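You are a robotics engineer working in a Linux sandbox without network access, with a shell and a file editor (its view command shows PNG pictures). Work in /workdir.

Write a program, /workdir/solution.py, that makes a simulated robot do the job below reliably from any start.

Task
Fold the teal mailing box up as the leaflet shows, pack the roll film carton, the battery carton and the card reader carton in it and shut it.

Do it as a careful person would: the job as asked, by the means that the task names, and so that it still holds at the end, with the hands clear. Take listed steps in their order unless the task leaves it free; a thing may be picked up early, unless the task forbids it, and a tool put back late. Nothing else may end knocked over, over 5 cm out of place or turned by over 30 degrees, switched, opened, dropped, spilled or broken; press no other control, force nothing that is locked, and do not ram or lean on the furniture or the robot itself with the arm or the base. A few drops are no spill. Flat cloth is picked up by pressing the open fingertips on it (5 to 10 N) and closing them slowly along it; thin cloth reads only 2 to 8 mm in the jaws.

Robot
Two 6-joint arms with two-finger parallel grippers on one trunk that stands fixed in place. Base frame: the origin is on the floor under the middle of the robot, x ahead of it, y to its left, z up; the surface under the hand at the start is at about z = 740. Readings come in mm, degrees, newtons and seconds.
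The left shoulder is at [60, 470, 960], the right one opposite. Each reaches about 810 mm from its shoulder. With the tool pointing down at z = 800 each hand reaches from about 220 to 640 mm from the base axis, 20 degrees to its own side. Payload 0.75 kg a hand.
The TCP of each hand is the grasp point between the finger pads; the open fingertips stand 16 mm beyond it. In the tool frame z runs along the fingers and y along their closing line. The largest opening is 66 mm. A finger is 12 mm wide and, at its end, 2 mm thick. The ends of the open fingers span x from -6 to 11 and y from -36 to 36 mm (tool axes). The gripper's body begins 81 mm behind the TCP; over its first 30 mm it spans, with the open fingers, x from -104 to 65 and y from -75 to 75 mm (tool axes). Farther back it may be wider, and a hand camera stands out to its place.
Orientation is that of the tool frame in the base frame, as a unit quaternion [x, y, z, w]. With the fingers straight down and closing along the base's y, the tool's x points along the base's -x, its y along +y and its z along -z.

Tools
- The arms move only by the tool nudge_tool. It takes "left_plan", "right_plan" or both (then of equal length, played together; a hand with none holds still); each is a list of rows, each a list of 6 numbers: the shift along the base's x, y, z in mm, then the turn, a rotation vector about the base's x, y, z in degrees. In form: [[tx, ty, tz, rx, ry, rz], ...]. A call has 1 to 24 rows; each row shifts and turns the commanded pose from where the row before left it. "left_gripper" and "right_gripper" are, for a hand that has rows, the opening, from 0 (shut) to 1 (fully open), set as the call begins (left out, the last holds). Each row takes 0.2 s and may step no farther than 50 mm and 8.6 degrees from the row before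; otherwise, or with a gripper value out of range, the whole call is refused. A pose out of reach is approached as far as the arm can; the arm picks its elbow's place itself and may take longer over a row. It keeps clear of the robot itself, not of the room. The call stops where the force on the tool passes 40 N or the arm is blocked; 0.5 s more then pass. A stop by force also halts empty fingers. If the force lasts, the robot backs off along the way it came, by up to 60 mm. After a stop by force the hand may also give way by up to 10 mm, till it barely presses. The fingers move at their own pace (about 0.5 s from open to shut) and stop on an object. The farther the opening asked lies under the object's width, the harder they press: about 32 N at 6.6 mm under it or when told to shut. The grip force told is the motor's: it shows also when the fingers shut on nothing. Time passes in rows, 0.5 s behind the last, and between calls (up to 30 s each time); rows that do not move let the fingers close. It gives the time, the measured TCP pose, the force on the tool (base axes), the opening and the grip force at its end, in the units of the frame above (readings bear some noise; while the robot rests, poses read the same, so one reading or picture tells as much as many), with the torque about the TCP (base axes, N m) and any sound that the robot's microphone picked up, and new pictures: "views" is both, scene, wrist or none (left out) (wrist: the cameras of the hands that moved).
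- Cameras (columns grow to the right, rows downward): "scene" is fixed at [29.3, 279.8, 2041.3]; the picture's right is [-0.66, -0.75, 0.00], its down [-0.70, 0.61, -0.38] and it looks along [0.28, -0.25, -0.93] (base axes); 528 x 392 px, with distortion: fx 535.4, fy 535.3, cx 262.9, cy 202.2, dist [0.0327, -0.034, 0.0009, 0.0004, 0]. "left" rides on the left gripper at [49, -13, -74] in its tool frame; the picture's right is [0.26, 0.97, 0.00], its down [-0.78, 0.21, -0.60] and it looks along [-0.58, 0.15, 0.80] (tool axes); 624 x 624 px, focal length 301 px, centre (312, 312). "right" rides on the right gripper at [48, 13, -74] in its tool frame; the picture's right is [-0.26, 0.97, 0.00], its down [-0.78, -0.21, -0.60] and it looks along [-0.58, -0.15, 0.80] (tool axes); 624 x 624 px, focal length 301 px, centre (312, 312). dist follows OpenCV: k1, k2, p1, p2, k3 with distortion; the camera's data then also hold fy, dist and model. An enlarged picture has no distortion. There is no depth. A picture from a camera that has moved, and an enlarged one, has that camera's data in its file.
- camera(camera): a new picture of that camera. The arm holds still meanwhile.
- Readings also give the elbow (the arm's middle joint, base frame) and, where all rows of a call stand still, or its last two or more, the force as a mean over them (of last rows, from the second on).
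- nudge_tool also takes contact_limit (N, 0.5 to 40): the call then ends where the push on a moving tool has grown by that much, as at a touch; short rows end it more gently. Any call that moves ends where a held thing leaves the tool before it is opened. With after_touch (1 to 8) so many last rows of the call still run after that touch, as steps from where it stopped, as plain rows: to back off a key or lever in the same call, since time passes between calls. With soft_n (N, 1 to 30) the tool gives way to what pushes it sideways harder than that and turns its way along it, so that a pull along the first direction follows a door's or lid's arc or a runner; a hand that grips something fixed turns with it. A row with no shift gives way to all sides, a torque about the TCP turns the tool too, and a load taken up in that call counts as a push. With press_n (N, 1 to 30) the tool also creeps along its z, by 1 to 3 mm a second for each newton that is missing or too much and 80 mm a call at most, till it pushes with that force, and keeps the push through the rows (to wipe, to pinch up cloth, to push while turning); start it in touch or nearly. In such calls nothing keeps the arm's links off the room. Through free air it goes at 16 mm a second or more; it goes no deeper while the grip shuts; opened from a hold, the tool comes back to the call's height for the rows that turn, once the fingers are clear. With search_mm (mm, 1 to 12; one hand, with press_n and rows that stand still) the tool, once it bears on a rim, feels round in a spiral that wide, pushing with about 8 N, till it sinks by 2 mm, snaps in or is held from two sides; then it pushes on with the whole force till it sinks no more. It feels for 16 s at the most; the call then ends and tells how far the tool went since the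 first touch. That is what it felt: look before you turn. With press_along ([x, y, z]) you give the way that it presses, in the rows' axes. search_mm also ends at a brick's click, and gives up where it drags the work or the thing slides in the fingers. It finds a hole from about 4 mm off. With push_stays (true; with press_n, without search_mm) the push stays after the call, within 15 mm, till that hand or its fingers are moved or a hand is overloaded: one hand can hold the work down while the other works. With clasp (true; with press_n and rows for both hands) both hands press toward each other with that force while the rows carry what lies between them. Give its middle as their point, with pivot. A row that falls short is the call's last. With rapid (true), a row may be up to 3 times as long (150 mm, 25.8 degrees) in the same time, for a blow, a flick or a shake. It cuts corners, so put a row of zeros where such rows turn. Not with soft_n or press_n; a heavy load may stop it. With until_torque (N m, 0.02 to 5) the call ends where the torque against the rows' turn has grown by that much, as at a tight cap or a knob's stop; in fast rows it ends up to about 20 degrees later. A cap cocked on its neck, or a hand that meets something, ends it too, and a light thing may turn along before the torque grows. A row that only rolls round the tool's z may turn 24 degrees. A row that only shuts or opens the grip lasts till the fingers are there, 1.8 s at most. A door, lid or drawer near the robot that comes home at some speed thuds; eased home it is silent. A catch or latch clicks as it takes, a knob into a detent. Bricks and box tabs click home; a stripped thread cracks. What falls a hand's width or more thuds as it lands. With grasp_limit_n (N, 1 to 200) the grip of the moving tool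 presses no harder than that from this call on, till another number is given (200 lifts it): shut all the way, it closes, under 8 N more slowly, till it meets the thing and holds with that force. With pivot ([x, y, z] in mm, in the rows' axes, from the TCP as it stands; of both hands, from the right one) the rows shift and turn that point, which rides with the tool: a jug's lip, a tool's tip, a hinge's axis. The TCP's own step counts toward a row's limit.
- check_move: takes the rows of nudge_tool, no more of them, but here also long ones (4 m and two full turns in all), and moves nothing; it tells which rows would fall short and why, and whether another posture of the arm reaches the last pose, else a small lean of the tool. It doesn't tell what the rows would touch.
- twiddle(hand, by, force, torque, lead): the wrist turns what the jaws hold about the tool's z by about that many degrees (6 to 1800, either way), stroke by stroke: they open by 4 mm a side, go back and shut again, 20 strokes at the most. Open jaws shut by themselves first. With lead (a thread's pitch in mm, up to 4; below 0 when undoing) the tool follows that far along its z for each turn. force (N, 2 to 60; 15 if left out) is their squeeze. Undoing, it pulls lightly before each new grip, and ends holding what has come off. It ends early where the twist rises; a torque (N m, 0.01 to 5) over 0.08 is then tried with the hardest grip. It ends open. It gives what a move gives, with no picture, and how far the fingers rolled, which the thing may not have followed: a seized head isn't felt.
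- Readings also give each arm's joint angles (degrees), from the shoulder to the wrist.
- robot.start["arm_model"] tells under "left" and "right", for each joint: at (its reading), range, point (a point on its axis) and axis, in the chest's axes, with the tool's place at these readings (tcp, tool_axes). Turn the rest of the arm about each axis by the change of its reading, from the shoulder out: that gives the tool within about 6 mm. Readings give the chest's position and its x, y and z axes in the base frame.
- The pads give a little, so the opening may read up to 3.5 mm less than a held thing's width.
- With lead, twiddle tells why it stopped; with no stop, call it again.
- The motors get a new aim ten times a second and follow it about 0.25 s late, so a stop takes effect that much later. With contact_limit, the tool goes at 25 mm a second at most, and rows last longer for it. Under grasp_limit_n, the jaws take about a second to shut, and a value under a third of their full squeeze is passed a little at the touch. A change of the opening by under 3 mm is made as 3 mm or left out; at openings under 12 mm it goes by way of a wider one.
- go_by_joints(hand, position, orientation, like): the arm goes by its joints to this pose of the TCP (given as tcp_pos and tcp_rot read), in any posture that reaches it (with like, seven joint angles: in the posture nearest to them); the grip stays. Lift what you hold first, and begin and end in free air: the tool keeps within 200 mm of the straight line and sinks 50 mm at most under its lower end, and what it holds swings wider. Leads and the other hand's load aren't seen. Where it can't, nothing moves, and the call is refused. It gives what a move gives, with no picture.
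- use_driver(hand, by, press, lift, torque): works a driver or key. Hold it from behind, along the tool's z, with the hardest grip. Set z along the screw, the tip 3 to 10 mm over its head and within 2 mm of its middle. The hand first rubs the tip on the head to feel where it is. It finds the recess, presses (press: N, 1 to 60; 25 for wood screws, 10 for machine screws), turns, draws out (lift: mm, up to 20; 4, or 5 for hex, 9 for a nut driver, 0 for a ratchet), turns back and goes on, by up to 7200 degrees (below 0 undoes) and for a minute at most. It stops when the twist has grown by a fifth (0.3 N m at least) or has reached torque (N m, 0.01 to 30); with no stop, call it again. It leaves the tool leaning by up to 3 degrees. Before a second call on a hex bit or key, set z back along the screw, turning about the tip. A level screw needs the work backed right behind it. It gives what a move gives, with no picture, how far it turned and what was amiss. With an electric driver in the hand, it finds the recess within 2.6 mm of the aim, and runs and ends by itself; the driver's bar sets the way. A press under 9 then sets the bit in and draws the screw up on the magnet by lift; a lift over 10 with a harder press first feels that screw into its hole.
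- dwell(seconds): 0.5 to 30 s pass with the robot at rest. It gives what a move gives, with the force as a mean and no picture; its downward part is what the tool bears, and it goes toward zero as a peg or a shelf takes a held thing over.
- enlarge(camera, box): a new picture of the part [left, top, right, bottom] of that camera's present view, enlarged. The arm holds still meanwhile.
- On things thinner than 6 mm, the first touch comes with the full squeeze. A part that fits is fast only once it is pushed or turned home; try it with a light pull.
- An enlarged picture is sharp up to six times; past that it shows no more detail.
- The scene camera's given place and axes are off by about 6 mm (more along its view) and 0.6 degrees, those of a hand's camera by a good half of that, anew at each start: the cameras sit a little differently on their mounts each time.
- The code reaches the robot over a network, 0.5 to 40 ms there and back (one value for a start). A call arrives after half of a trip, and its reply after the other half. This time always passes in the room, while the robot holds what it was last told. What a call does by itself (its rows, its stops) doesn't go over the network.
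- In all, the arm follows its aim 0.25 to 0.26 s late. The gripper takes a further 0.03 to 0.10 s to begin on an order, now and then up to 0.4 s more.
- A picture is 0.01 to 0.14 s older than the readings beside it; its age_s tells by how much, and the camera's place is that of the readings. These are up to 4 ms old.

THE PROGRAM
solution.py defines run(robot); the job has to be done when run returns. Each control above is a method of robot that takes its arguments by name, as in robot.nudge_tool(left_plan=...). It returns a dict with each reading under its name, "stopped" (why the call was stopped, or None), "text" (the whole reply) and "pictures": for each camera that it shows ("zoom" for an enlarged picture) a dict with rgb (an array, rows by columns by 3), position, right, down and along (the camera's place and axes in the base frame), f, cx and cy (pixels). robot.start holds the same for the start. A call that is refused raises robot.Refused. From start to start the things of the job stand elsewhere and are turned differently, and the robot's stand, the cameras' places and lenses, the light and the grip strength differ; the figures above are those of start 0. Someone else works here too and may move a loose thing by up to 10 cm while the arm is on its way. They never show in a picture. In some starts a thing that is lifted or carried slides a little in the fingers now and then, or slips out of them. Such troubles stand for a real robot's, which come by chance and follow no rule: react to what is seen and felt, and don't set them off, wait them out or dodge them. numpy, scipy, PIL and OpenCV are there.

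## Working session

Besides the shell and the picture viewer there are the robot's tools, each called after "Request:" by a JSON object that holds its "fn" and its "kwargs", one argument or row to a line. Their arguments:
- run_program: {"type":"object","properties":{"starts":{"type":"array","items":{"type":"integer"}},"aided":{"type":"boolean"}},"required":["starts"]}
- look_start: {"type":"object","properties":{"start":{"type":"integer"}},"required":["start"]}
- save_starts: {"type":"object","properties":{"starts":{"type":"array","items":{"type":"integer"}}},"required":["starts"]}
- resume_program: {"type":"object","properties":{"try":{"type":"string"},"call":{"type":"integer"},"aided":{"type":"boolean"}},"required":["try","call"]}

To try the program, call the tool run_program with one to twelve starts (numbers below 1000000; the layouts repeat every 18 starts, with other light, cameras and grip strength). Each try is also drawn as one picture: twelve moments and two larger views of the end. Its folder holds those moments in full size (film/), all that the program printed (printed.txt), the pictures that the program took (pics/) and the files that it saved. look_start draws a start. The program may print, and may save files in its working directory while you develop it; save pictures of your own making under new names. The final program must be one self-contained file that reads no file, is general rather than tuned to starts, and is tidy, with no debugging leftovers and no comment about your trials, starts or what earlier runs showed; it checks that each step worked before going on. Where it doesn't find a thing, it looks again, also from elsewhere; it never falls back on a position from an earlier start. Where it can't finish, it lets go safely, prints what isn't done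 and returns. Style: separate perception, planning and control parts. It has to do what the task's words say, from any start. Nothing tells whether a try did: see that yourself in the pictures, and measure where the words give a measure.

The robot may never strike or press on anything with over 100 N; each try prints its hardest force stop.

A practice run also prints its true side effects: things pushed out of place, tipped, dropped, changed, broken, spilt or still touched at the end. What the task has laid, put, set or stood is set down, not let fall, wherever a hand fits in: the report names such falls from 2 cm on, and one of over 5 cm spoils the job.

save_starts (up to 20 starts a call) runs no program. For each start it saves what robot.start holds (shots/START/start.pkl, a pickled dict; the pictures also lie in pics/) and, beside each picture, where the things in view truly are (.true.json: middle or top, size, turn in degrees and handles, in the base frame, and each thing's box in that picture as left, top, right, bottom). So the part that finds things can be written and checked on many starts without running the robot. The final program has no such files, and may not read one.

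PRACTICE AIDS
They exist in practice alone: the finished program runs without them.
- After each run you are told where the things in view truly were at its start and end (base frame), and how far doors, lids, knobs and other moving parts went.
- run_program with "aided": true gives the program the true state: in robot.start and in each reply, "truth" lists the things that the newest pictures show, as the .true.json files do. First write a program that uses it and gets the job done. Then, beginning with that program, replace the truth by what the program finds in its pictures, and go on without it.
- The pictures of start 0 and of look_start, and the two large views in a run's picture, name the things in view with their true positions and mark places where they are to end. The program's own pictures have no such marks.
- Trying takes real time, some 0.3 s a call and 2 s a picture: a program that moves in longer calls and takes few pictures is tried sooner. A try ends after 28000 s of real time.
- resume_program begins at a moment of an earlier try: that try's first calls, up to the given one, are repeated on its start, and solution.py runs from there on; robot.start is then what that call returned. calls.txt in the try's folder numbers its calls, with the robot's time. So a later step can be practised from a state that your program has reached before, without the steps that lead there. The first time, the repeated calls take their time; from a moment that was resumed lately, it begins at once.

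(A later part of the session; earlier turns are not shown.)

```bash
cd /workdir && cat dev/a_geo.py dev/b_kin.py dev/c_model.py
```

```text
import re
from functools import lru_cache
from itertools import groupby, product

import cv2
import numpy as np
from scipy.optimize import least_squares
from scipy.spatial import cKDTree
from scipy.spatial.transform import Rotation

HANDS = ("left", "right")
EX, EY, EZ = np.eye(3)


def vec(*values):
    return np.array(values, float)


def unit(v):
    return np.asarray(v, float) / np.linalg.norm(v)


def turn(rotvec):
    """Rotation matrix of a rotation vector in degrees."""
    x, y, z = np.radians(rotvec)
    angle = np.sqrt(x * x + y * y + z * z)
    if angle < 1e-12:
        return np.eye(3)
    k = np.array([[0, -z, y], [z, 0, -x], [-y, x, 0]]) / angle
    return np.eye(3) + np.sin(angle) * k + (1 - np.cos(angle)) * k @ k


def rotvec(matrix):
    return np.degrees(Rotation.from_matrix(matrix[:3, :3]).as_rotvec())


def pose(position=(0, 0, 0), rotation=None):
    m = np.eye(4)
    m[:3, 3] = position
    if rotation is not None:
        m[:3, :3] = rotation
    return m


def inverse(m):
    return pose(-m[:3, :3].T @ m[:3, 3], m[:3, :3].T)


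def apply(m, points):
    return np.asarray(points, float) @ m[:3, :3].T + m[:3, 3]


def turn_about(point, rotation_vector):
    r = turn(rotation_vector)
    return pose(point - r @ point, r)


def flat_pose(x, y, yaw, z=0.0):
    return pose((x, y, z), turn((0, 0, yaw)))


def yaw_of(m):
    return np.degrees(np.arctan2(m[1, 0], m[0, 0]))


def wrap(angle, period=360.0):
    return (angle + period / 2) % period - period / 2


def blend(a, b, s):
    """The pose at the fraction s of the way from a to b."""
    return pose(a[:3, 3] + s * (b[:3, 3] - a[:3, 3]),
                turn(s * rotvec(b[:3, :3] @ a[:3, :3].T)) @ a[:3, :3])


def sind(a):
    return np.sin(np.radians(a))


def cosd(a):
    return np.cos(np.radians(a))


class Kinematics:
    """Six joints with a spherical wrist; angles in degrees."""

    UPPER = vec(59.5, 0, 300)
    FOREARM = 300.0
    HAND = 199.75
    LOW = vec(-175, -104, 2, -175, -105, -175)
    HIGH = vec(175, 70, 178, 175, 126, 175)

    def __init__(self, hand):
        self.sign = -1.0 if hand == "left" else 1.0
        self.shoulder = vec(60, -470 * self.sign, 960)

    def chain(self, q):
        """Tool pose, and a point and the direction of each joint's axis."""
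        local = (self.sign * EZ, EY, EY, self.sign * EZ, EY, self.sign * EZ)
        links = (0 * EZ, self.UPPER, self.FOREARM * EZ, 0 * EZ, 0 * EZ, self.HAND * EZ)
        p, r, points, axes = self.shoulder, np.eye(3), [], []
        for angle, axis, link in zip(q, local, links):
            points.append(p)
            axes.append(r @ axis)
            r = r @ turn(axis * angle)
            p = p + r @ link
        return pose(p, r), np.array(points), np.array(axes)

    def forward(self, q):
        return self.chain(q)[0]

    def jacobian(self, q):
        """Tool shift (mm) and turn (rad) per radian of each joint."""
        tool, points, axes = self.chain(q)
        return np.vstack([np.cross(axes, tool[:3, 3] - points).T, axes.T])

    def solve(self, tool, near):
        """Joint angles for a tool pose, nearest to `near`; None if out of reach."""
        w = tool[:3, 3] - self.HAND * tool[:3, 2] - self.shoulder
        upper, reach = np.linalg.norm(self.UPPER), np.linalg.norm(w)
        c = (reach ** 2 - upper ** 2 - self.FOREARM ** 2) / (2 * upper * self.FOREARM)
        if abs(c) > 0.995:
            return None
        bend, heading = np.arccos(c), np.arctan2(w[1], w[0])
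        lean = np.arctan2(np.hypot(w[0], w[1]), w[2]) - np.arctan2(
            self.FOREARM * np.sin(bend), upper + self.FOREARM * c)
        crook = np.arctan2(self.UPPER[0], self.UPPER[2])
        arm = np.degrees([self.sign * heading, lean - crook, bend + crook])
        m = (turn(EZ * np.degrees(heading)) @ turn(EY * (arm[1] + arm[2]))).T @ tool[:3, :3]
        found = []
        for flip in (1, -1):
            wrist = np.degrees([self.sign * np.arctan2(flip * m[1, 2], flip * m[0, 2]),
                                flip * np.arccos(np.clip(m[2, 2], -1, 1)),
                                self.sign * np.arctan2(flip * m[2, 1], -flip * m[2, 0])])
            found.append(np.r_[arm, near[3:] + wrap(wrist - near[3:])])
        return min(found, key=lambda q: np.abs(q - near).sum())

    def weight_torques(self, q):
        """The torques (N m) that the arm's own weight puts on its joints."""
        tool, points, axes = self.chain(q)
        masses = (((points[1] + points[2]) / 2, 0.8, 2), ((points[2] + points[3]) / 2, 0.55, 3),
                  (apply(tool, (-12, 0, -110)), 0.75, 6))
        torques = np.zeros(6)
        for centre, mass, joints in masses:
            moments = np.cross(centre - points[:joints], (0, 0, -9.81e-3 * mass))
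            torques[:joints] += (moments * axes[:joints]).sum(1)
        return torques

    def margin(self, q):
        """Degrees left to the nearest joint limit."""
        return -1.0 if q is None else min((q - self.LOW).min(), (self.HIGH - q).min())


TABLE_Z = 740.0
CARD = 3.0


def mirrored(half):
    return half + [(-x, y) for x, y in reversed(half)]


def make_panels():
    """name: (parent, point on the crease, crease axis, outline), all in the flat blank's frame."""
    panels = {
        "base": (None, None, None, mirrored([(86.5, -71.5), (86.5, 71.5)])),
        "front": ("base", (0, -71.5), (-1, 0), mirrored([(88.3, -125.6), (88.3, -78), (86.5, -71.5)])),
        "top": ("front", (0, -124.6), (-1, 0), mirrored([(84.5, -131.2), (84.5, -124.6)])),
        "inner": ("top", (0, -131.2), (-1, 0), mirrored(
            [(30.3, -183.3), (32.3, -186.2), (63.5, -186.2), (65.5, -183.3), (81.3, -183.3), (84.3, -131.2)])),
        "back": ("base", (0, 71.5), (1, 0), mirrored([(86.6, 71.5), (86.6, 125.6)])),
        "lid": ("back", (0, 124.9), (1, 0), mirrored([(82.8, 124.9), (82.8, 258.2)])),
        "flap": ("lid", (0, 257.8), (1, 0), mirrored([(77.3, 257.8), (65.5, 302.3)])),
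    }
    ear = [(90, 68.3), (138.1, 68.3), (138.1, 108.5), (128.2, 128.4), (90, 128.4)]
    wing = [(82.2, 131.5), (91.4, 133.5), (100.3, 139.1), (109.3, 149.1), (118.2, 163), (127.2, 181),
            (127.2, 233.7), (82.2, 251.2)]
    side = [(86.5, -69.1), (139.8, -69.1), (139.8, 69.1), (86.5, 69.1)]
    for tag, s in (("L", -1), ("R", 1)):
        panels["side" + tag] = ("base", (s * 86.5, 0), (0, -s), [(s * x, y) for x, y in side][::s])
        panels["wing" + tag] = ("lid", (s * 82.2, 0), (0, -s), [(s * x, y) for x, y in wing][::s])
        for end, e in (("F", -1), ("B", 1)):
            panels["ear" + end + tag] = ("side" + tag, (0, e * 68.3), (e, 0),
                                         [(s * x, e * y) for x, y in ear][::s * e])
    return {name: (parent, parent and vec(*point, CARD / 2), parent and vec(*axis, 0), np.array(outline, float))
            for name, (parent, point, axis, outline) in panels.items()}


PANELS = make_panels()
CREASES = [name for name in PANELS if name != "base"]
SLOTS = [np.array([(s * 29.4, -67.8), (s * 29.4, -63.2), (s * 66.2, -63.2), (s * 66.2, -67.8)][::s])
         for s in (-1, 1)]


def panel_poses(angles):
    """Where each panel's points of the flat blank have gone, in the box's frame."""
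    poses = {}
    for name, (parent, point, axis, _) in PANELS.items():
        poses[name] = poses[parent] @ turn_about(point, axis * angles.get(name, 0.0)) if parent else np.eye(4)
    return poses


def inside(outline, points):
    x, y = points[..., 0, None], points[..., 1, None]
    a, b = outline, np.roll(outline, -1, 0)
    crosses = (a[:, 1] > y) != (b[:, 1] > y)
    at = a[:, 0] + (y - a[:, 1]) * (b[:, 0] - a[:, 0]) / (b[:, 1] - a[:, 1] + 1e-9)
    return (crosses & (x < at)).sum(-1) % 2 == 1


def make_edges(spacing=4.0):
    """Points on the cut edges of each panel, with the outward normals there."""
    edges = {}
    for name, (_, _, _, outline) in PANELS.items():
        points, normals = [], []
        for loop in [outline] + (SLOTS if name == "base" else []):
            for a, b in zip(loop, np.roll(loop, -1, 0)):
                length = np.linalg.norm(b - a)
                count = int((length - 2) / spacing + 0.5)
                for s in (np.arange(count) + 0.5) / max(count, 1):
                    points.append(a + (b - a) * s)
                    normals.append(vec(b[1] - a[1], a[0] - b[0]) / length)
        points, normals = np.array(points), np.array(normals)
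        cut = np.ones(len(points), bool)
        for other in PANELS:
            if other != name:
                cut &= ~inside(PANELS[other][3], points + 0.6 * normals)
        edges[name] = (points[cut], normals[cut])
    return edges


EDGES = make_edges()
```

```bash
cd /workdir && cat dev/d_see.py dev/e_find.py
```

```text
class Picture:
    """One picture, free of distortion, with the colour measures that the search for edges needs."""

    def __init__(self, data):
        rgb = np.ascontiguousarray(data["rgb"])
        self.f, self.cx, self.cy = data["f"], data["cx"] - 0.5, data["cy"] - 0.5
        if data.get("dist") is not None:
            matrix = np.array([[self.f, 0, self.cx], [0, self.f, self.cy], [0, 0, 1]])
            rgb = cv2.undistort(rgb, matrix, np.array(data["dist"], float))
        axes = np.stack([data["right"], data["down"], data["along"]], 1)
        self.told_pose = pose(data["position"], Rotation.from_matrix(axes).as_matrix())
        self.rgb = rgb
        self.height, self.width = rgb.shape[:2]
        smooth = cv2.GaussianBlur(rgb.astype(np.float32), (0, 0), 0.7)
        r, g, b = cv2.split(smooth)
        self.grey = (r + g + b) / 3
        self.chroma = (g + b) / 2 - r
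        self.tealness = self.chroma / (self.grey + 12)
        self.teal = self.tealness > 0.25
        self.card_grey = np.percentile(self.grey[self.teal], 70) if self.teal.any() else 100.0
        dark = (self.tealness < 0.2) & (self.grey < 0.95 * self.card_grey)
        bulk = cv2.morphologyEx(dark.astype(np.uint8), cv2.MORPH_OPEN, disc(6))
        self.hidden = cv2.dilate(bulk, disc(3)) > 0

    def project(self, camera, points):
        p = apply(inverse(camera), points)
        depth = np.maximum(p[..., 2], 1e-3)
        return np.stack([self.cx + self.f * p[..., 0] / depth, self.cy + self.f * p[..., 1] / depth], -1)

    def onto_level(self, camera, pixels, z):
        """Where the rays through these pixels meet the level z."""
        pixels = np.asarray(pixels, float)
        rays = np.stack([(pixels[..., 0] - self.cx) / self.f, (pixels[..., 1] - self.cy) / self.f,
                         np.ones(pixels.shape[:-1])], -1) @ camera[:3, :3].T
        return camera[:3, 3] + rays * ((z - camera[2, 3]) / rays[..., 2:])

    def holds(self, pixels, border=3):
        return ((pixels[..., 0] > border) & (pixels[..., 0] < self.width - 1 - border)
                & (pixels[..., 1] > border) & (pixels[..., 1] < self.height - 1 - border))

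    @staticmethod
    def sample(image, pixels):
        grid = np.atleast_2d(pixels[..., 0]).astype(np.float32), np.atleast_2d(pixels[..., 1]).astype(np.float32)
        values = cv2.remap(image.astype(np.float32), *grid, cv2.INTER_LINEAR, borderMode=cv2.BORDER_REPLICATE)
        return values.reshape(pixels.shape[:-1])


def disc(radius):
    return cv2.getStructuringElement(cv2.MORPH_ELLIPSE, (2 * radius + 1, 2 * radius + 1))


def first_card(poses, eye, points):
    """For the rays from the eye through the points: the fraction of the way at which each meets card first."""
    nearest = np.full(len(points), np.inf)
    for name, m in poses.items():
        back = inverse(m)
        e, p = apply(back, eye), apply(back, points)
        face = CARD if e[2] > CARD / 2 else 0.0
        s = (face - e[2]) / (p[:, 2] - e[2] + 1e-9)
        at = e[:2] + s[:, None] * (p[:, :2] - e[:2])
        outline = PANELS[name][3]
        near = np.flatnonzero((s > 0) & (at > outline.min(0)).all(1) & (at < outline.max(0)).all(1))
        hit = inside(outline, at[near])
        for slot in SLOTS if name == "base" else []:
            hit &= ~inside(slot, at[near])
        nearest[near[hit]] = np.minimum(nearest[near[hit]], s[near[hit]])
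    return nearest


def visible_edges(picture, camera, box, angles):
    """The points of the cut edges in view: panel, point on the flat blank, outward normal in the picture,
    and whether the card's colour ends there (else more card lies behind)."""
    poses = {name: box @ m for name, m in panel_poses(angles).items()}
    eye = camera[:3, 3]
    names, local, world, along, outward, rim = [], [], [], [], [], []
    for name, (points, normals) in EDGES.items():
        m = poses[name]
        e = apply(inverse(m), eye)
        p = np.c_[points, np.full(len(points), CARD if e[2] > CARD / 2 else 0.0)]
        n = np.c_[normals, np.zeros(len(points))]
        distance = np.linalg.norm(e - p, axis=1)
        keep = abs(e[2] - CARD / 2) / distance > 0.06
        names += [name] * keep.sum()
        local.append(p[keep])
        world.append(apply(m, p[keep]))
        outward.append(n[keep] @ m[:3, :3].T)
        along.append(np.cross(n[keep], EZ) @ m[:3, :3].T)
        rim.append((((e - p) * n).sum(1) / distance * CARD * picture.f / distance)[keep])
    names = np.array(names)
    local, world, along, outward, rim = map(np.concatenate, (local, world, along, outward, rim))
    pixels = picture.project(camera, world)
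    tangent = picture.project(camera, world + 0.1 * along) - pixels
    normal = np.c_[tangent[:, 1], -tangent[:, 0]] / (np.linalg.norm(tangent, axis=1)[:, None] + 1e-9)
    normal *= np.sign(((picture.project(camera, world + 0.1 * outward) - pixels) * normal).sum(1))[:, None]
    depth = apply(inverse(camera), world)[:, 2]
    keep = picture.holds(pixels) & (depth > 20)
    names, local, world, normal, rim, depth = (a[keep] for a in (names, local, world, normal, rim, depth))
    keep = first_card(poses, eye, world) > 1 - 1.5 / depth
    beyond = world + (normal @ camera[:3, :2].T) * (2.5 * depth / picture.f)[:, None]
    ends = (rim > 1.5) | np.isinf(first_card(poses, eye, beyond))
    return names[keep], local[keep], normal[keep], ends[keep]


def edge_candidates(picture, pixels, normal, ends, reach, count=3):
    """Offsets along the normals (px) at which the card's face seems to end; NaN where there is none."""
    steps = np.arange(-reach - 3, reach + 4)
    line = pixels[:, None] + steps[None, :, None] * normal[:, None]
    side = np.c_[normal[:, 1], -normal[:, 0]][:, None]
    chroma, grey, tealness = (sum(picture.sample(image, line + k * side) for k in (-1.5, 0, 1.5)) / 3
                              for image in (picture.chroma, picture.grey, picture.tealness))
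    blocked = (picture.sample(picture.hidden, line) > 0) | ~picture.holds(line, 1)
    fall = (chroma[:, 1:-3] - chroma[:, 3:-1]) / (np.maximum(chroma[:, :-4], 0) + 10)
    step = np.abs(grey[:, 1:-3] - grey[:, 3:-1]) / (grey[:, 2:-2] + 10)
    valid = (tealness[:, :-4] > 0.25) & ~blocked[:, 2:-2] & ~blocked[:, 4:]
    sharp = np.where(ends[:, None], chroma[:, 1:-3] - chroma[:, 3:-1], np.abs(grey[:, 1:-3] - grey[:, 3:-1]))
    score = np.where(ends[:, None], fall / 0.16, np.where(tealness[:, 4:] > 0.25, step / 0.07, 0))
    left, middle, right = sharp[:, :-2], sharp[:, 1:-1], sharp[:, 2:]
    peak = (middle >= left) & (middle > right) & valid[:, 1:-1] & (score[:, 1:-1] > 1)
    offset = steps[3:-3] + np.clip(0.5 * (left - right) / np.minimum(left - 2 * middle + right, -1e-6), -0.5, 0.5)
    order = np.argsort(np.where(peak, np.abs(offset), np.inf), 1)[:, :count]
    return np.take_along_axis(np.where(peak, offset, np.nan), order, 1)


def ancestors(name):
    return [] if name == "base" else [name] + ancestors(PANELS[name][0])


class Fit:
    """Fits the card's model to a picture. The unknowns are a shift and turn of the camera (in its own axes),
    a shift and turn of the box (in its own axes), and the angles of the creases."""

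    def __init__(self, picture, camera, box, angles, spread):
        self.picture, self.start = picture, (camera, box, dict(angles))
        self.prior = np.linalg.inv(spread + 1e-8 * np.eye(len(spread)))
        self.x = np.zeros(12 + len(CREASES))
        self.information = np.zeros_like(self.prior)

    def state(self):
        camera, box, angles = self.start
        x = self.x
        return (camera @ pose(x[:3], turn(x[3:6])), box @ pose(x[6:9], turn(x[9:12])),
                {name: angles.get(name, 0.0) + x[12 + i] for i, name in enumerate(CREASES)})

    def linearise(self, names, local, normal):
        camera, box, angles = self.state()
        poses = {name: box @ m for name, m in panel_poses(angles).items()}
        world = np.zeros_like(local)
        for name in set(names):
            world[names == name] = apply(poses[name], local[names == name])
        p = apply(inverse(camera), world)
        pull = np.c_[normal, -(normal * p[:, :2]).sum(1) / p[:, 2]] * (self.picture.f / p[:, 2:])
        pull_world = pull @ camera[:3, :3].T
        jacobian = np.zeros((len(p), len(self.x)))
        jacobian[:, :3] = -pull
        jacobian[:, 3:6] = -np.radians(np.cross(p, pull))
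        jacobian[:, 6:9] = pull_world @ box[:3, :3]
        jacobian[:, 9:12] = np.radians(np.cross(world - box[:3, 3], pull_world) @ box[:3, :3])
        for name in set(names):
            rows = names == name
            for crease in ancestors(name):
                _, point, axis, _ = PANELS[crease]
                arm = world[rows] - apply(poses[crease], point)
                jacobian[rows, 12 + CREASES.index(crease)] = np.radians(
                    np.cross(arm, pull_world[rows]) @ (poses[crease][:3, :3] @ axis))
        return self.picture.project(camera, world), jacobian

    def run(self, reaches=(16, 8, 4)):
        for reach in reaches:
            names, local, normal, ends = visible_edges(self.picture, *self.state())
            self.names, self.matched, self.shown = names, np.zeros(len(names), bool), np.zeros(len(names), bool)
            if len(names) < 10:
                return self
            origin, _ = self.linearise(names, local, normal)
            found = edge_candidates(self.picture, origin, normal, ends, reach)
            for scale in reach * vec(0.6, 0.45, 0.3, 0.25):
                pixels, jacobian = self.linearise(names, local, normal)
                misses = np.nan_to_num(found - ((pixels - origin) * normal).sum(1)[:, None], nan=1e3)
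                miss = misses[np.arange(len(misses)), np.abs(misses).argmin(1)]
                weight = np.where(ends, 1.0, 0.5) / (1 + (miss / scale) ** 2) ** 2 / (1.0 + scale) ** 2
                self.information = jacobian.T @ (weight[:, None] * jacobian)
                self.x += np.linalg.solve(self.information + self.prior,
                                          jacobian.T @ (weight * miss) - self.prior @ self.x)
            self.pixels, self.miss, self.ends = pixels, miss, ends
            self.shown = self.picture.sample(self.picture.hidden, pixels) == 0
            self.matched = (np.abs(miss) < 1.5) & self.shown
        return self

    def spread(self):
        return np.linalg.inv(self.information + self.prior)

    def share(self, *panels):
        """The share of the edges in plain view that were found where the model has them."""
        rows = self.shown & (np.isin(self.names, panels) if panels else True)
        return (self.matched & rows).sum() / max(rows.sum(), 8)


def silhouette(picture, camera, box, angles, origin, scale, size):
    """The card as the camera sees it, drawn on a map of the table."""
    mask = np.zeros((size, size), np.uint8)
    eye = camera[:3, 3]
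    for name, m in panel_poses(angles).items():
        outline = PANELS[name][3]
        p = apply(box @ m, np.c_[outline, np.full(len(outline), CARD / 2)])
        p = eye + (p - eye) * (box[2, 3] - eye[2]) / (p[:, 2:] - eye[2])
        cv2.fillPoly(mask, [np.round((p[:, 1::-1] - origin[::-1]) / scale * 16).astype(np.int32)], 1, shift=4)
    return mask


def table_map(picture, camera, image, z, low, high, scale):
    """An image resampled onto the level z; rows run along x and columns along y. Also tells what is in view."""
    x, y = np.meshgrid(np.arange(low[0], high[0], scale), np.arange(low[1], high[1], scale), indexing="ij")
    points = np.stack([x, y, np.full(x.shape, z)], -1)
    pixels = picture.project(camera, points).astype(np.float32)
    values = cv2.remap(image.astype(np.float32), pixels[..., 0], pixels[..., 1], cv2.INTER_LINEAR)
    return values, picture.holds(pixels, 0)


def search_box(picture, camera, angles, z, yaws, scale=4.0, half=400.0):
    """The pose on the table at which the card's silhouette covers the teal in the picture best."""
    low, high = vec(150, -250) - half, vec(650, 450) + half
    evidence = np.where(picture.teal, 1.0, np.where(picture.hidden, 0.0, -1.0))
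    evidence, in_view = table_map(picture, camera, evidence, z, low, high, scale)
    evidence *= in_view
    middle, best = vec(380, 100), (-np.inf, None)
    for yaw in yaws:
        shape = silhouette(picture, camera, flat_pose(*middle, yaw, z), angles, middle - half, scale,
                           int(2 * half / scale))
        template = 2.0 * shape - cv2.dilate(shape, disc(4))
        _, score, _, (column, row) = cv2.minMaxLoc(
            cv2.matchTemplate(evidence, template.astype(np.float32), cv2.TM_CCORR))
        if score > best[0]:
            best = score, flat_pose(*(low + half + scale * vec(row, column)), yaw, z)
    return best[1]


def spread_of(camera=(0, 0), box=(0, 0), lift=(0, 0), **angles):
    """Covariance for a Fit from the deviations of the camera (mm, degrees), of the box along the table,
    of the box off the table, and of the creases."""
    sigma = np.r_[[camera[0]] * 3, [camera[1]] * 3, box[0], box[0], lift[0], lift[1], lift[1], box[1],
                  [angles.get(name, 0.0) for name in CREASES]]
    return np.diag(sigma ** 2)


def nominal_mount(hand):
    s = -1 if hand == "left" else 1
    axes = np.array([[-0.2562 * s, 0.9666, 0], [-0.776, -0.206 * s, -0.596], [-0.5763, -0.1526 * s, 0.8028]])
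    return pose((48.8, 12.85 * s, -73.05), Rotation.from_matrix(axes.T).as_matrix())


class ArmModel:
    """How an arm and its camera truly stand for given joint readings."""

    PRIOR = np.r_[0.7, 0.5, 0.5, 3, 3, 3, [3] * 3, [0.3] * 3, 3, 3, 1.5]

    def __init__(self, hand, errors=np.zeros(15)):
        self.errors = errors
        self.offset = errors[:6]
        self.mount = nominal_mount(hand) @ pose(errors[6:9], turn(errors[9:12]))
        self.kin = Kinematics(hand)
        self.kin.shoulder = self.kin.shoulder + errors[12:]

    def camera(self, readings):
        return self.kin.forward(readings + self.offset) @ self.mount


def calibrate(sightings, box):
    """Fits both arms' errors and the blank's pose to sightings (hand, joint readings, camera pose in the
    blank's frame, its covariance). Returns the arms' models, the blank's pose and each sighting's misfit."""
    noise = np.diag(vec(0.3, 0.3, 0.3, 0.07, 0.07, 0.07) ** 2)
    weights = [np.linalg.cholesky(np.linalg.inv(0.1 * s[3] + noise)).T for s in sightings]
    prior = np.r_[ArmModel.PRIOR, ArmModel.PRIOR, 15, 15, 2, 3]

    def unpack(x):
        models = {hand: ArmModel(hand, x[15 * i:15 * i + 15]) for i, hand in enumerate(HANDS)}
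        return models, box @ pose(x[30:33], turn(EZ * x[33]))

    def misfits(x):
        models, blank = unpack(x)
        gaps = [inverse(blank @ seen) @ models[hand].camera(readings) for hand, readings, seen, _ in sightings]
        return np.array([w @ np.r_[gap[:3, 3], rotvec(gap)] for w, gap in zip(weights, gaps)])

    x = least_squares(lambda x: np.r_[misfits(x).ravel(), x / prior], np.zeros(len(prior)), x_scale=prior,
                      loss="soft_l1", f_scale=2.0, ftol=1e-4).x
    return *unpack(x), np.linalg.norm(misfits(x), axis=1)
```

```bash
cd /workdir && cat dev/g_rig.py dev/i_job.py
```

```text
class Trouble(Exception):
    """A step could not be done."""


NO_PUSH = np.zeros(3)


class Mark:
    """A pose that the tool is to pass, the force (N) it is to push with there, the speed (mm/s) of the way
    and, if the fingers are to move, their opening (mm) for the way."""

    def __init__(self, tool, push=NO_PUSH, speed=150.0, opening=None):
        self.tool, self.push, self.speed, self.opening = tool, np.asarray(push, float), speed, opening

    def seen_from(self, frame):
        return Mark(frame @ self.tool, frame[:3, :3] @ self.push, self.speed, self.opening)


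class Arm:
    """One arm's state. Its paths list, for each row of 0.2 s, the true joint angles and the tool's push."""

    SAG = vec(0, 0.203, 0.088, 0.705, 0.6, 0)
    REST = vec(0, 0.147, 0.086, 0, 0, 0)
    FRICTION = vec(0.138, 0.57, 0.076, 0.106, 0.238, 0.168)
    LOAD_FRICTION = vec(0, 0.084, 0.102, 0, 0, 0)
    GIVE = vec(0.25, 0.21, 0.14, 0.8, 0.48, 2.0)

    def __init__(self, hand):
        self.hand = hand
        self.told = Kinematics(hand)
        self.model = ArmModel(hand)
        self.readings = self.sent = self.wanted = None
        self.heading, self.strain, self.adrift = np.ones(6), np.zeros(6), True
        self.opening, self.force, self.push = 66.0, np.zeros(3), np.zeros(3)

    def update(self, reply):
        q = np.delete(reply[self.hand + "_joint angles"], 2)
        told = pose(reply[self.hand + "_tcp_pos"], Rotation.from_quat(reply[self.hand + "_tcp_rot"]).as_matrix())
        finer = self.told.solve(told, q)
        self.readings = (finer + q) / 2 if finer is not None and np.abs(finer - q).max() < 0.5 else q
        self.opening, self.force = reply[self.hand + "_opening"], np.array(reply[self.hand + "_force"])

    def reset(self):
        """After a stop the robot aims at about where it is."""
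        self.wanted, self.strain, self.heading, self.adrift = self.readings, np.zeros(6), np.zeros(6), True
        self.sent = self.command(self.joints, NO_PUSH)

    @property
    def stance(self):
        return self.aim, self.push

    @property
    def kin(self):
        return self.model.kin

    @property
    def joints(self):
        return self.readings + self.model.offset

    @property
    def aim(self):
        return self.wanted + self.model.offset

    @property
    def tool(self):
        return self.kin.forward(self.joints)

    @property
    def aimed_tool(self):
        return self.kin.forward(self.aim)

    def command(self, joints, push):
        """The joint command that brings the soft joints to these angles, against weight and friction,
        while the tool pushes with this force."""
        wanted = joints - self.model.offset
        strain = self.GIVE * (push @ self.told.jacobian(wanted)[:3]) / 1000
        step = wanted + strain - self.wanted - self.strain
        self.heading = np.where(np.abs(step) > 0.004, np.sign(step), self.heading)
        self.wanted, self.strain, self.push = wanted, strain, push
        load = self.told.weight_torques(wanted)
        drag = self.FRICTION + self.LOAD_FRICTION * np.abs(load)
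        return wanted + strain - self.SAG * load - self.REST + self.heading * drag

    def rows(self, path):
        rows = []
        for joints, push in path:
            command = self.command(joints, push)
            a, b = self.told.forward(self.sent), self.told.forward(command)
            row = np.r_[b[:3, 3] - a[:3, 3], rotvec(b[:3, :3] @ a[:3, :3].T)]
            excess = max(np.linalg.norm(row[:3]) / 49.5, np.linalg.norm(row[3:]) / 8.5)
            if excess > 1:
                row /= excess
                command = self.told.solve(pose(a[:3, 3] + row[:3], turn(row[3:]) @ a[:3, :3]), command)
            rows.append(row.tolist())
            self.sent = command
        return rows

    def line(self, marks, start=None):
        """A path along straight lines through these marks."""
        q, push = start or self.stance
        a, path = self.kin.forward(q), []
        for mark in marks:
            b = mark.tool
            steps = max(np.linalg.norm(b[:3, 3] - a[:3, 3]) / (0.2 * mark.speed), np.linalg.norm(mark.push - push) / 13,
                        np.linalg.norm(rotvec(b[:3, :3] @ a[:3, :3].T)) / min(6.0, 2.0 + 0.04 * mark.speed), 0.5)
            steps = int(np.ceil(steps - 0.05))
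            for s in np.arange(1, steps + 1) / steps:
                q = self.kin.solve(blend(a, b, s), q)
                if self.kin.margin(q) < 1:
                    raise Trouble(f"the {self.hand} hand can't reach {b[:3, 3].round()}")
                path.append((q, push + s * (mark.push - push)))
            a, push = b, mark.push
        return path

    def swing(self, goal, start=None):
        """A path that is straight in the joints."""
        start = self.aim if start is None else start
        poses = [self.kin.forward(start + s * (goal - start)) for s in np.linspace(0, 1, 13)]
        steps = max(max(np.linalg.norm(b[:3, 3] - a[:3, 3]) / 36, np.linalg.norm(rotvec(b @ inverse(a))) / 7)
                    for a, b in zip(poses, poses[1:])) * 12
        steps = int(max(steps, np.abs(goal - start).max() / 10)) + 1
        return [(start + (goal - start) * (i + 1) / steps, NO_PUSH) for i in range(steps)]


class Rig:
    """Talks to the robot."""

    def __init__(self, robot):
        self.robot = robot
        self.arms = {hand: Arm(hand) for hand in HANDS}
        self.note(robot.start)

    def note(self, reply):
        self.reply = reply
        for arm in self.arms.values():
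            if arm.hand + "_tcp_pos" in reply:
                arm.update(reply)
        return reply

    def call(self, name, **arguments):
        return self.note(getattr(self.robot, name)(**arguments))

    def jump(self, hand, joints):
        """Goes by the joints, which also makes the commanded pose known."""
        arm = self.arms[hand]
        arm.wanted = arm.readings
        command = arm.command(joints, NO_PUSH)
        goal = arm.told.forward(command)
        self.call("go_by_joints", hand=hand, position=goal[:3, 3].tolist(),
                  orientation=Rotation.from_matrix(goal[:3, :3]).as_quat().tolist(),
                  like=np.insert(command, 2, 0).tolist())
        arm.sent, arm.adrift = command, False

    def play(self, paths, openings=None, rest=0, carrying=False, **options):
        """Plays the hands' paths together, with the fingers set to these openings (mm) as they begin."""
        openings = openings or {}
        paths = {hand: list(paths.get(hand) or [self.arms[hand].stance]) for hand in {**paths, **openings}}
        length, first = max(map(len, paths.values())) + rest, 0
        while first < length:
            arguments = dict(options)
            for hand, path in paths.items():
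                path += [path[-1]] * (length - len(path))
                arguments[hand + "_plan"] = self.arms[hand].rows(path[first:first + 24])
                if hand in openings:
                    arguments[hand + "_gripper"] = min(openings[hand] / 66.0, 1.0)
            reply = self.call("nudge_tool", **arguments)
            reason = reply["stopped"] or ("a pose was out of reach" if "short by" in reply["text"] else None)
            if not reason:
                first += 24
                continue
            for hand, arm in self.arms.items():
                paths.setdefault(hand, [arm.stance])
                arm.reset()
            if carrying or "left the tool" not in reason:
                raise Trouble("a move was cut short: " + reason)
            first += int(re.search(r"row (\d+)", reason + " row 1").group(1))

    def picture(self, camera):
        return Picture(self.call("camera", camera=camera)["pictures"][camera])

    def close_up(self, camera_pose, points):
        """The scene camera's enlarged picture of these points."""
        whole = self.robot.start["pictures"]["scene"]
        height, width = whole["rgb"].shape[:2]
        p = apply(inverse(camera_pose), points)
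        pixels = p[:, :2] / p[:, 2:] * whole["f"] + (whole["cx"], whole["cy"])
        low = np.clip(pixels.min(0) - 6, 0, (width - 40, height - 40))
        high = np.clip(pixels.max(0) + 6, low + 40, (width, height))
        return Picture(self.call("enlarge", camera="scene", box=[int(v) for v in (*low, *high)])["pictures"]["zoom"])


class Job:
    def __init__(self, robot):
        self.rig = Rig(robot)
        self.arms = self.rig.arms
        self.scene = Picture(robot.start["pictures"]["scene"]).told_pose
        self.box = None
        self.angles = dict.fromkeys(CREASES, 0.0)

    def corners(self, margin=0.0):
        points = np.concatenate([apply(self.box @ m, np.c_[PANELS[name][3], np.zeros(len(PANELS[name][3]))])
                                 for name, m in panel_poses(self.angles).items()])
        return np.concatenate([points + margin * vec(x, y, 0) for x in (-1, 1) for y in (-1, 1)])

    def find_blank(self):
        whole = self.rig.picture("scene")
        self.box = search_box(whole, self.scene, self.angles, TABLE_Z, range(0, 360, 4))
        picture = self.rig.close_up(self.scene, self.corners(15))
        fit = Fit(picture, self.scene, self.box, {}, spread_of(camera=(6, 0.6), box=(5, 2))).run((24, 12, 6, 4))
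        show(fit, "blank")
        self.box = fit.state()[1]
        return fit

    def survey(self):
        for hand, arm in self.arms.items():
            self.rig.jump(hand, parked(arm))
        overview = self.find_blank()
        sightings = []
        for hand, arm in self.arms.items():
            errors = np.eye(4)
            for i, q in enumerate(survey_postures(arm, self.box)):
                self.rig.play({hand: arm.swing(q)}, rest=2, views="wrist")
                picture = Picture(self.rig.reply["pictures"][hand])
                guess = arm.model.camera(arm.readings)
                fit = Fit(picture, guess @ errors, self.box, {}, spread_of(camera=(8, 4))).run((40, 30, 16, 8, 4))
                show(fit, hand)
                if fit.share() > 0.7:
                    errors = inverse(guess) @ fit.state()[0]
                    sightings.append((hand, arm.readings, inverse(self.box) @ fit.state()[0], fit.spread()[:6, :6]))
            self.rig.play({hand: arm.swing(parked(arm))})
        models, box, misfit = calibrate(sightings, self.box)
        log('misfit', misfit, [m.errors for m in models.values()], box[:3, 3], yaw_of(box))
        for hand, arm in self.arms.items():
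            arm.model = models[hand]
        self.box = box
        guess = box @ inverse(overview.state()[1]) @ overview.state()[0]
        self.scene = Fit(overview.picture, guess, box, {}, spread_of(camera=(6, 0.6))).run((6, 4)).state()[0]

    def look(self, camera="scene", reaches=(20, 10, 5, 4), slack=(6, 3), **loose):
        if camera == "scene":
            picture, where, sure = self.rig.close_up(self.scene, self.corners(15)), self.scene, (0.1, 0.01)
        else:
            arm = self.arms[camera]
            picture, where, sure = self.rig.picture(camera), arm.model.camera(arm.readings), (0.5, 0.15)
        spread = spread_of(camera=sure, box=slack, lift=(0.3, 0.2), **{**dict.fromkeys(CREASES, 1.5), **loose})
        fit = Fit(picture, where, self.box, self.angles, spread).run(reaches)
        _, box, self.angles = fit.state()
        self.box = flat_pose(*box[:2, 3], yaw_of(box), self.box[2, 3])
        show(fit, camera)
        return fit
```

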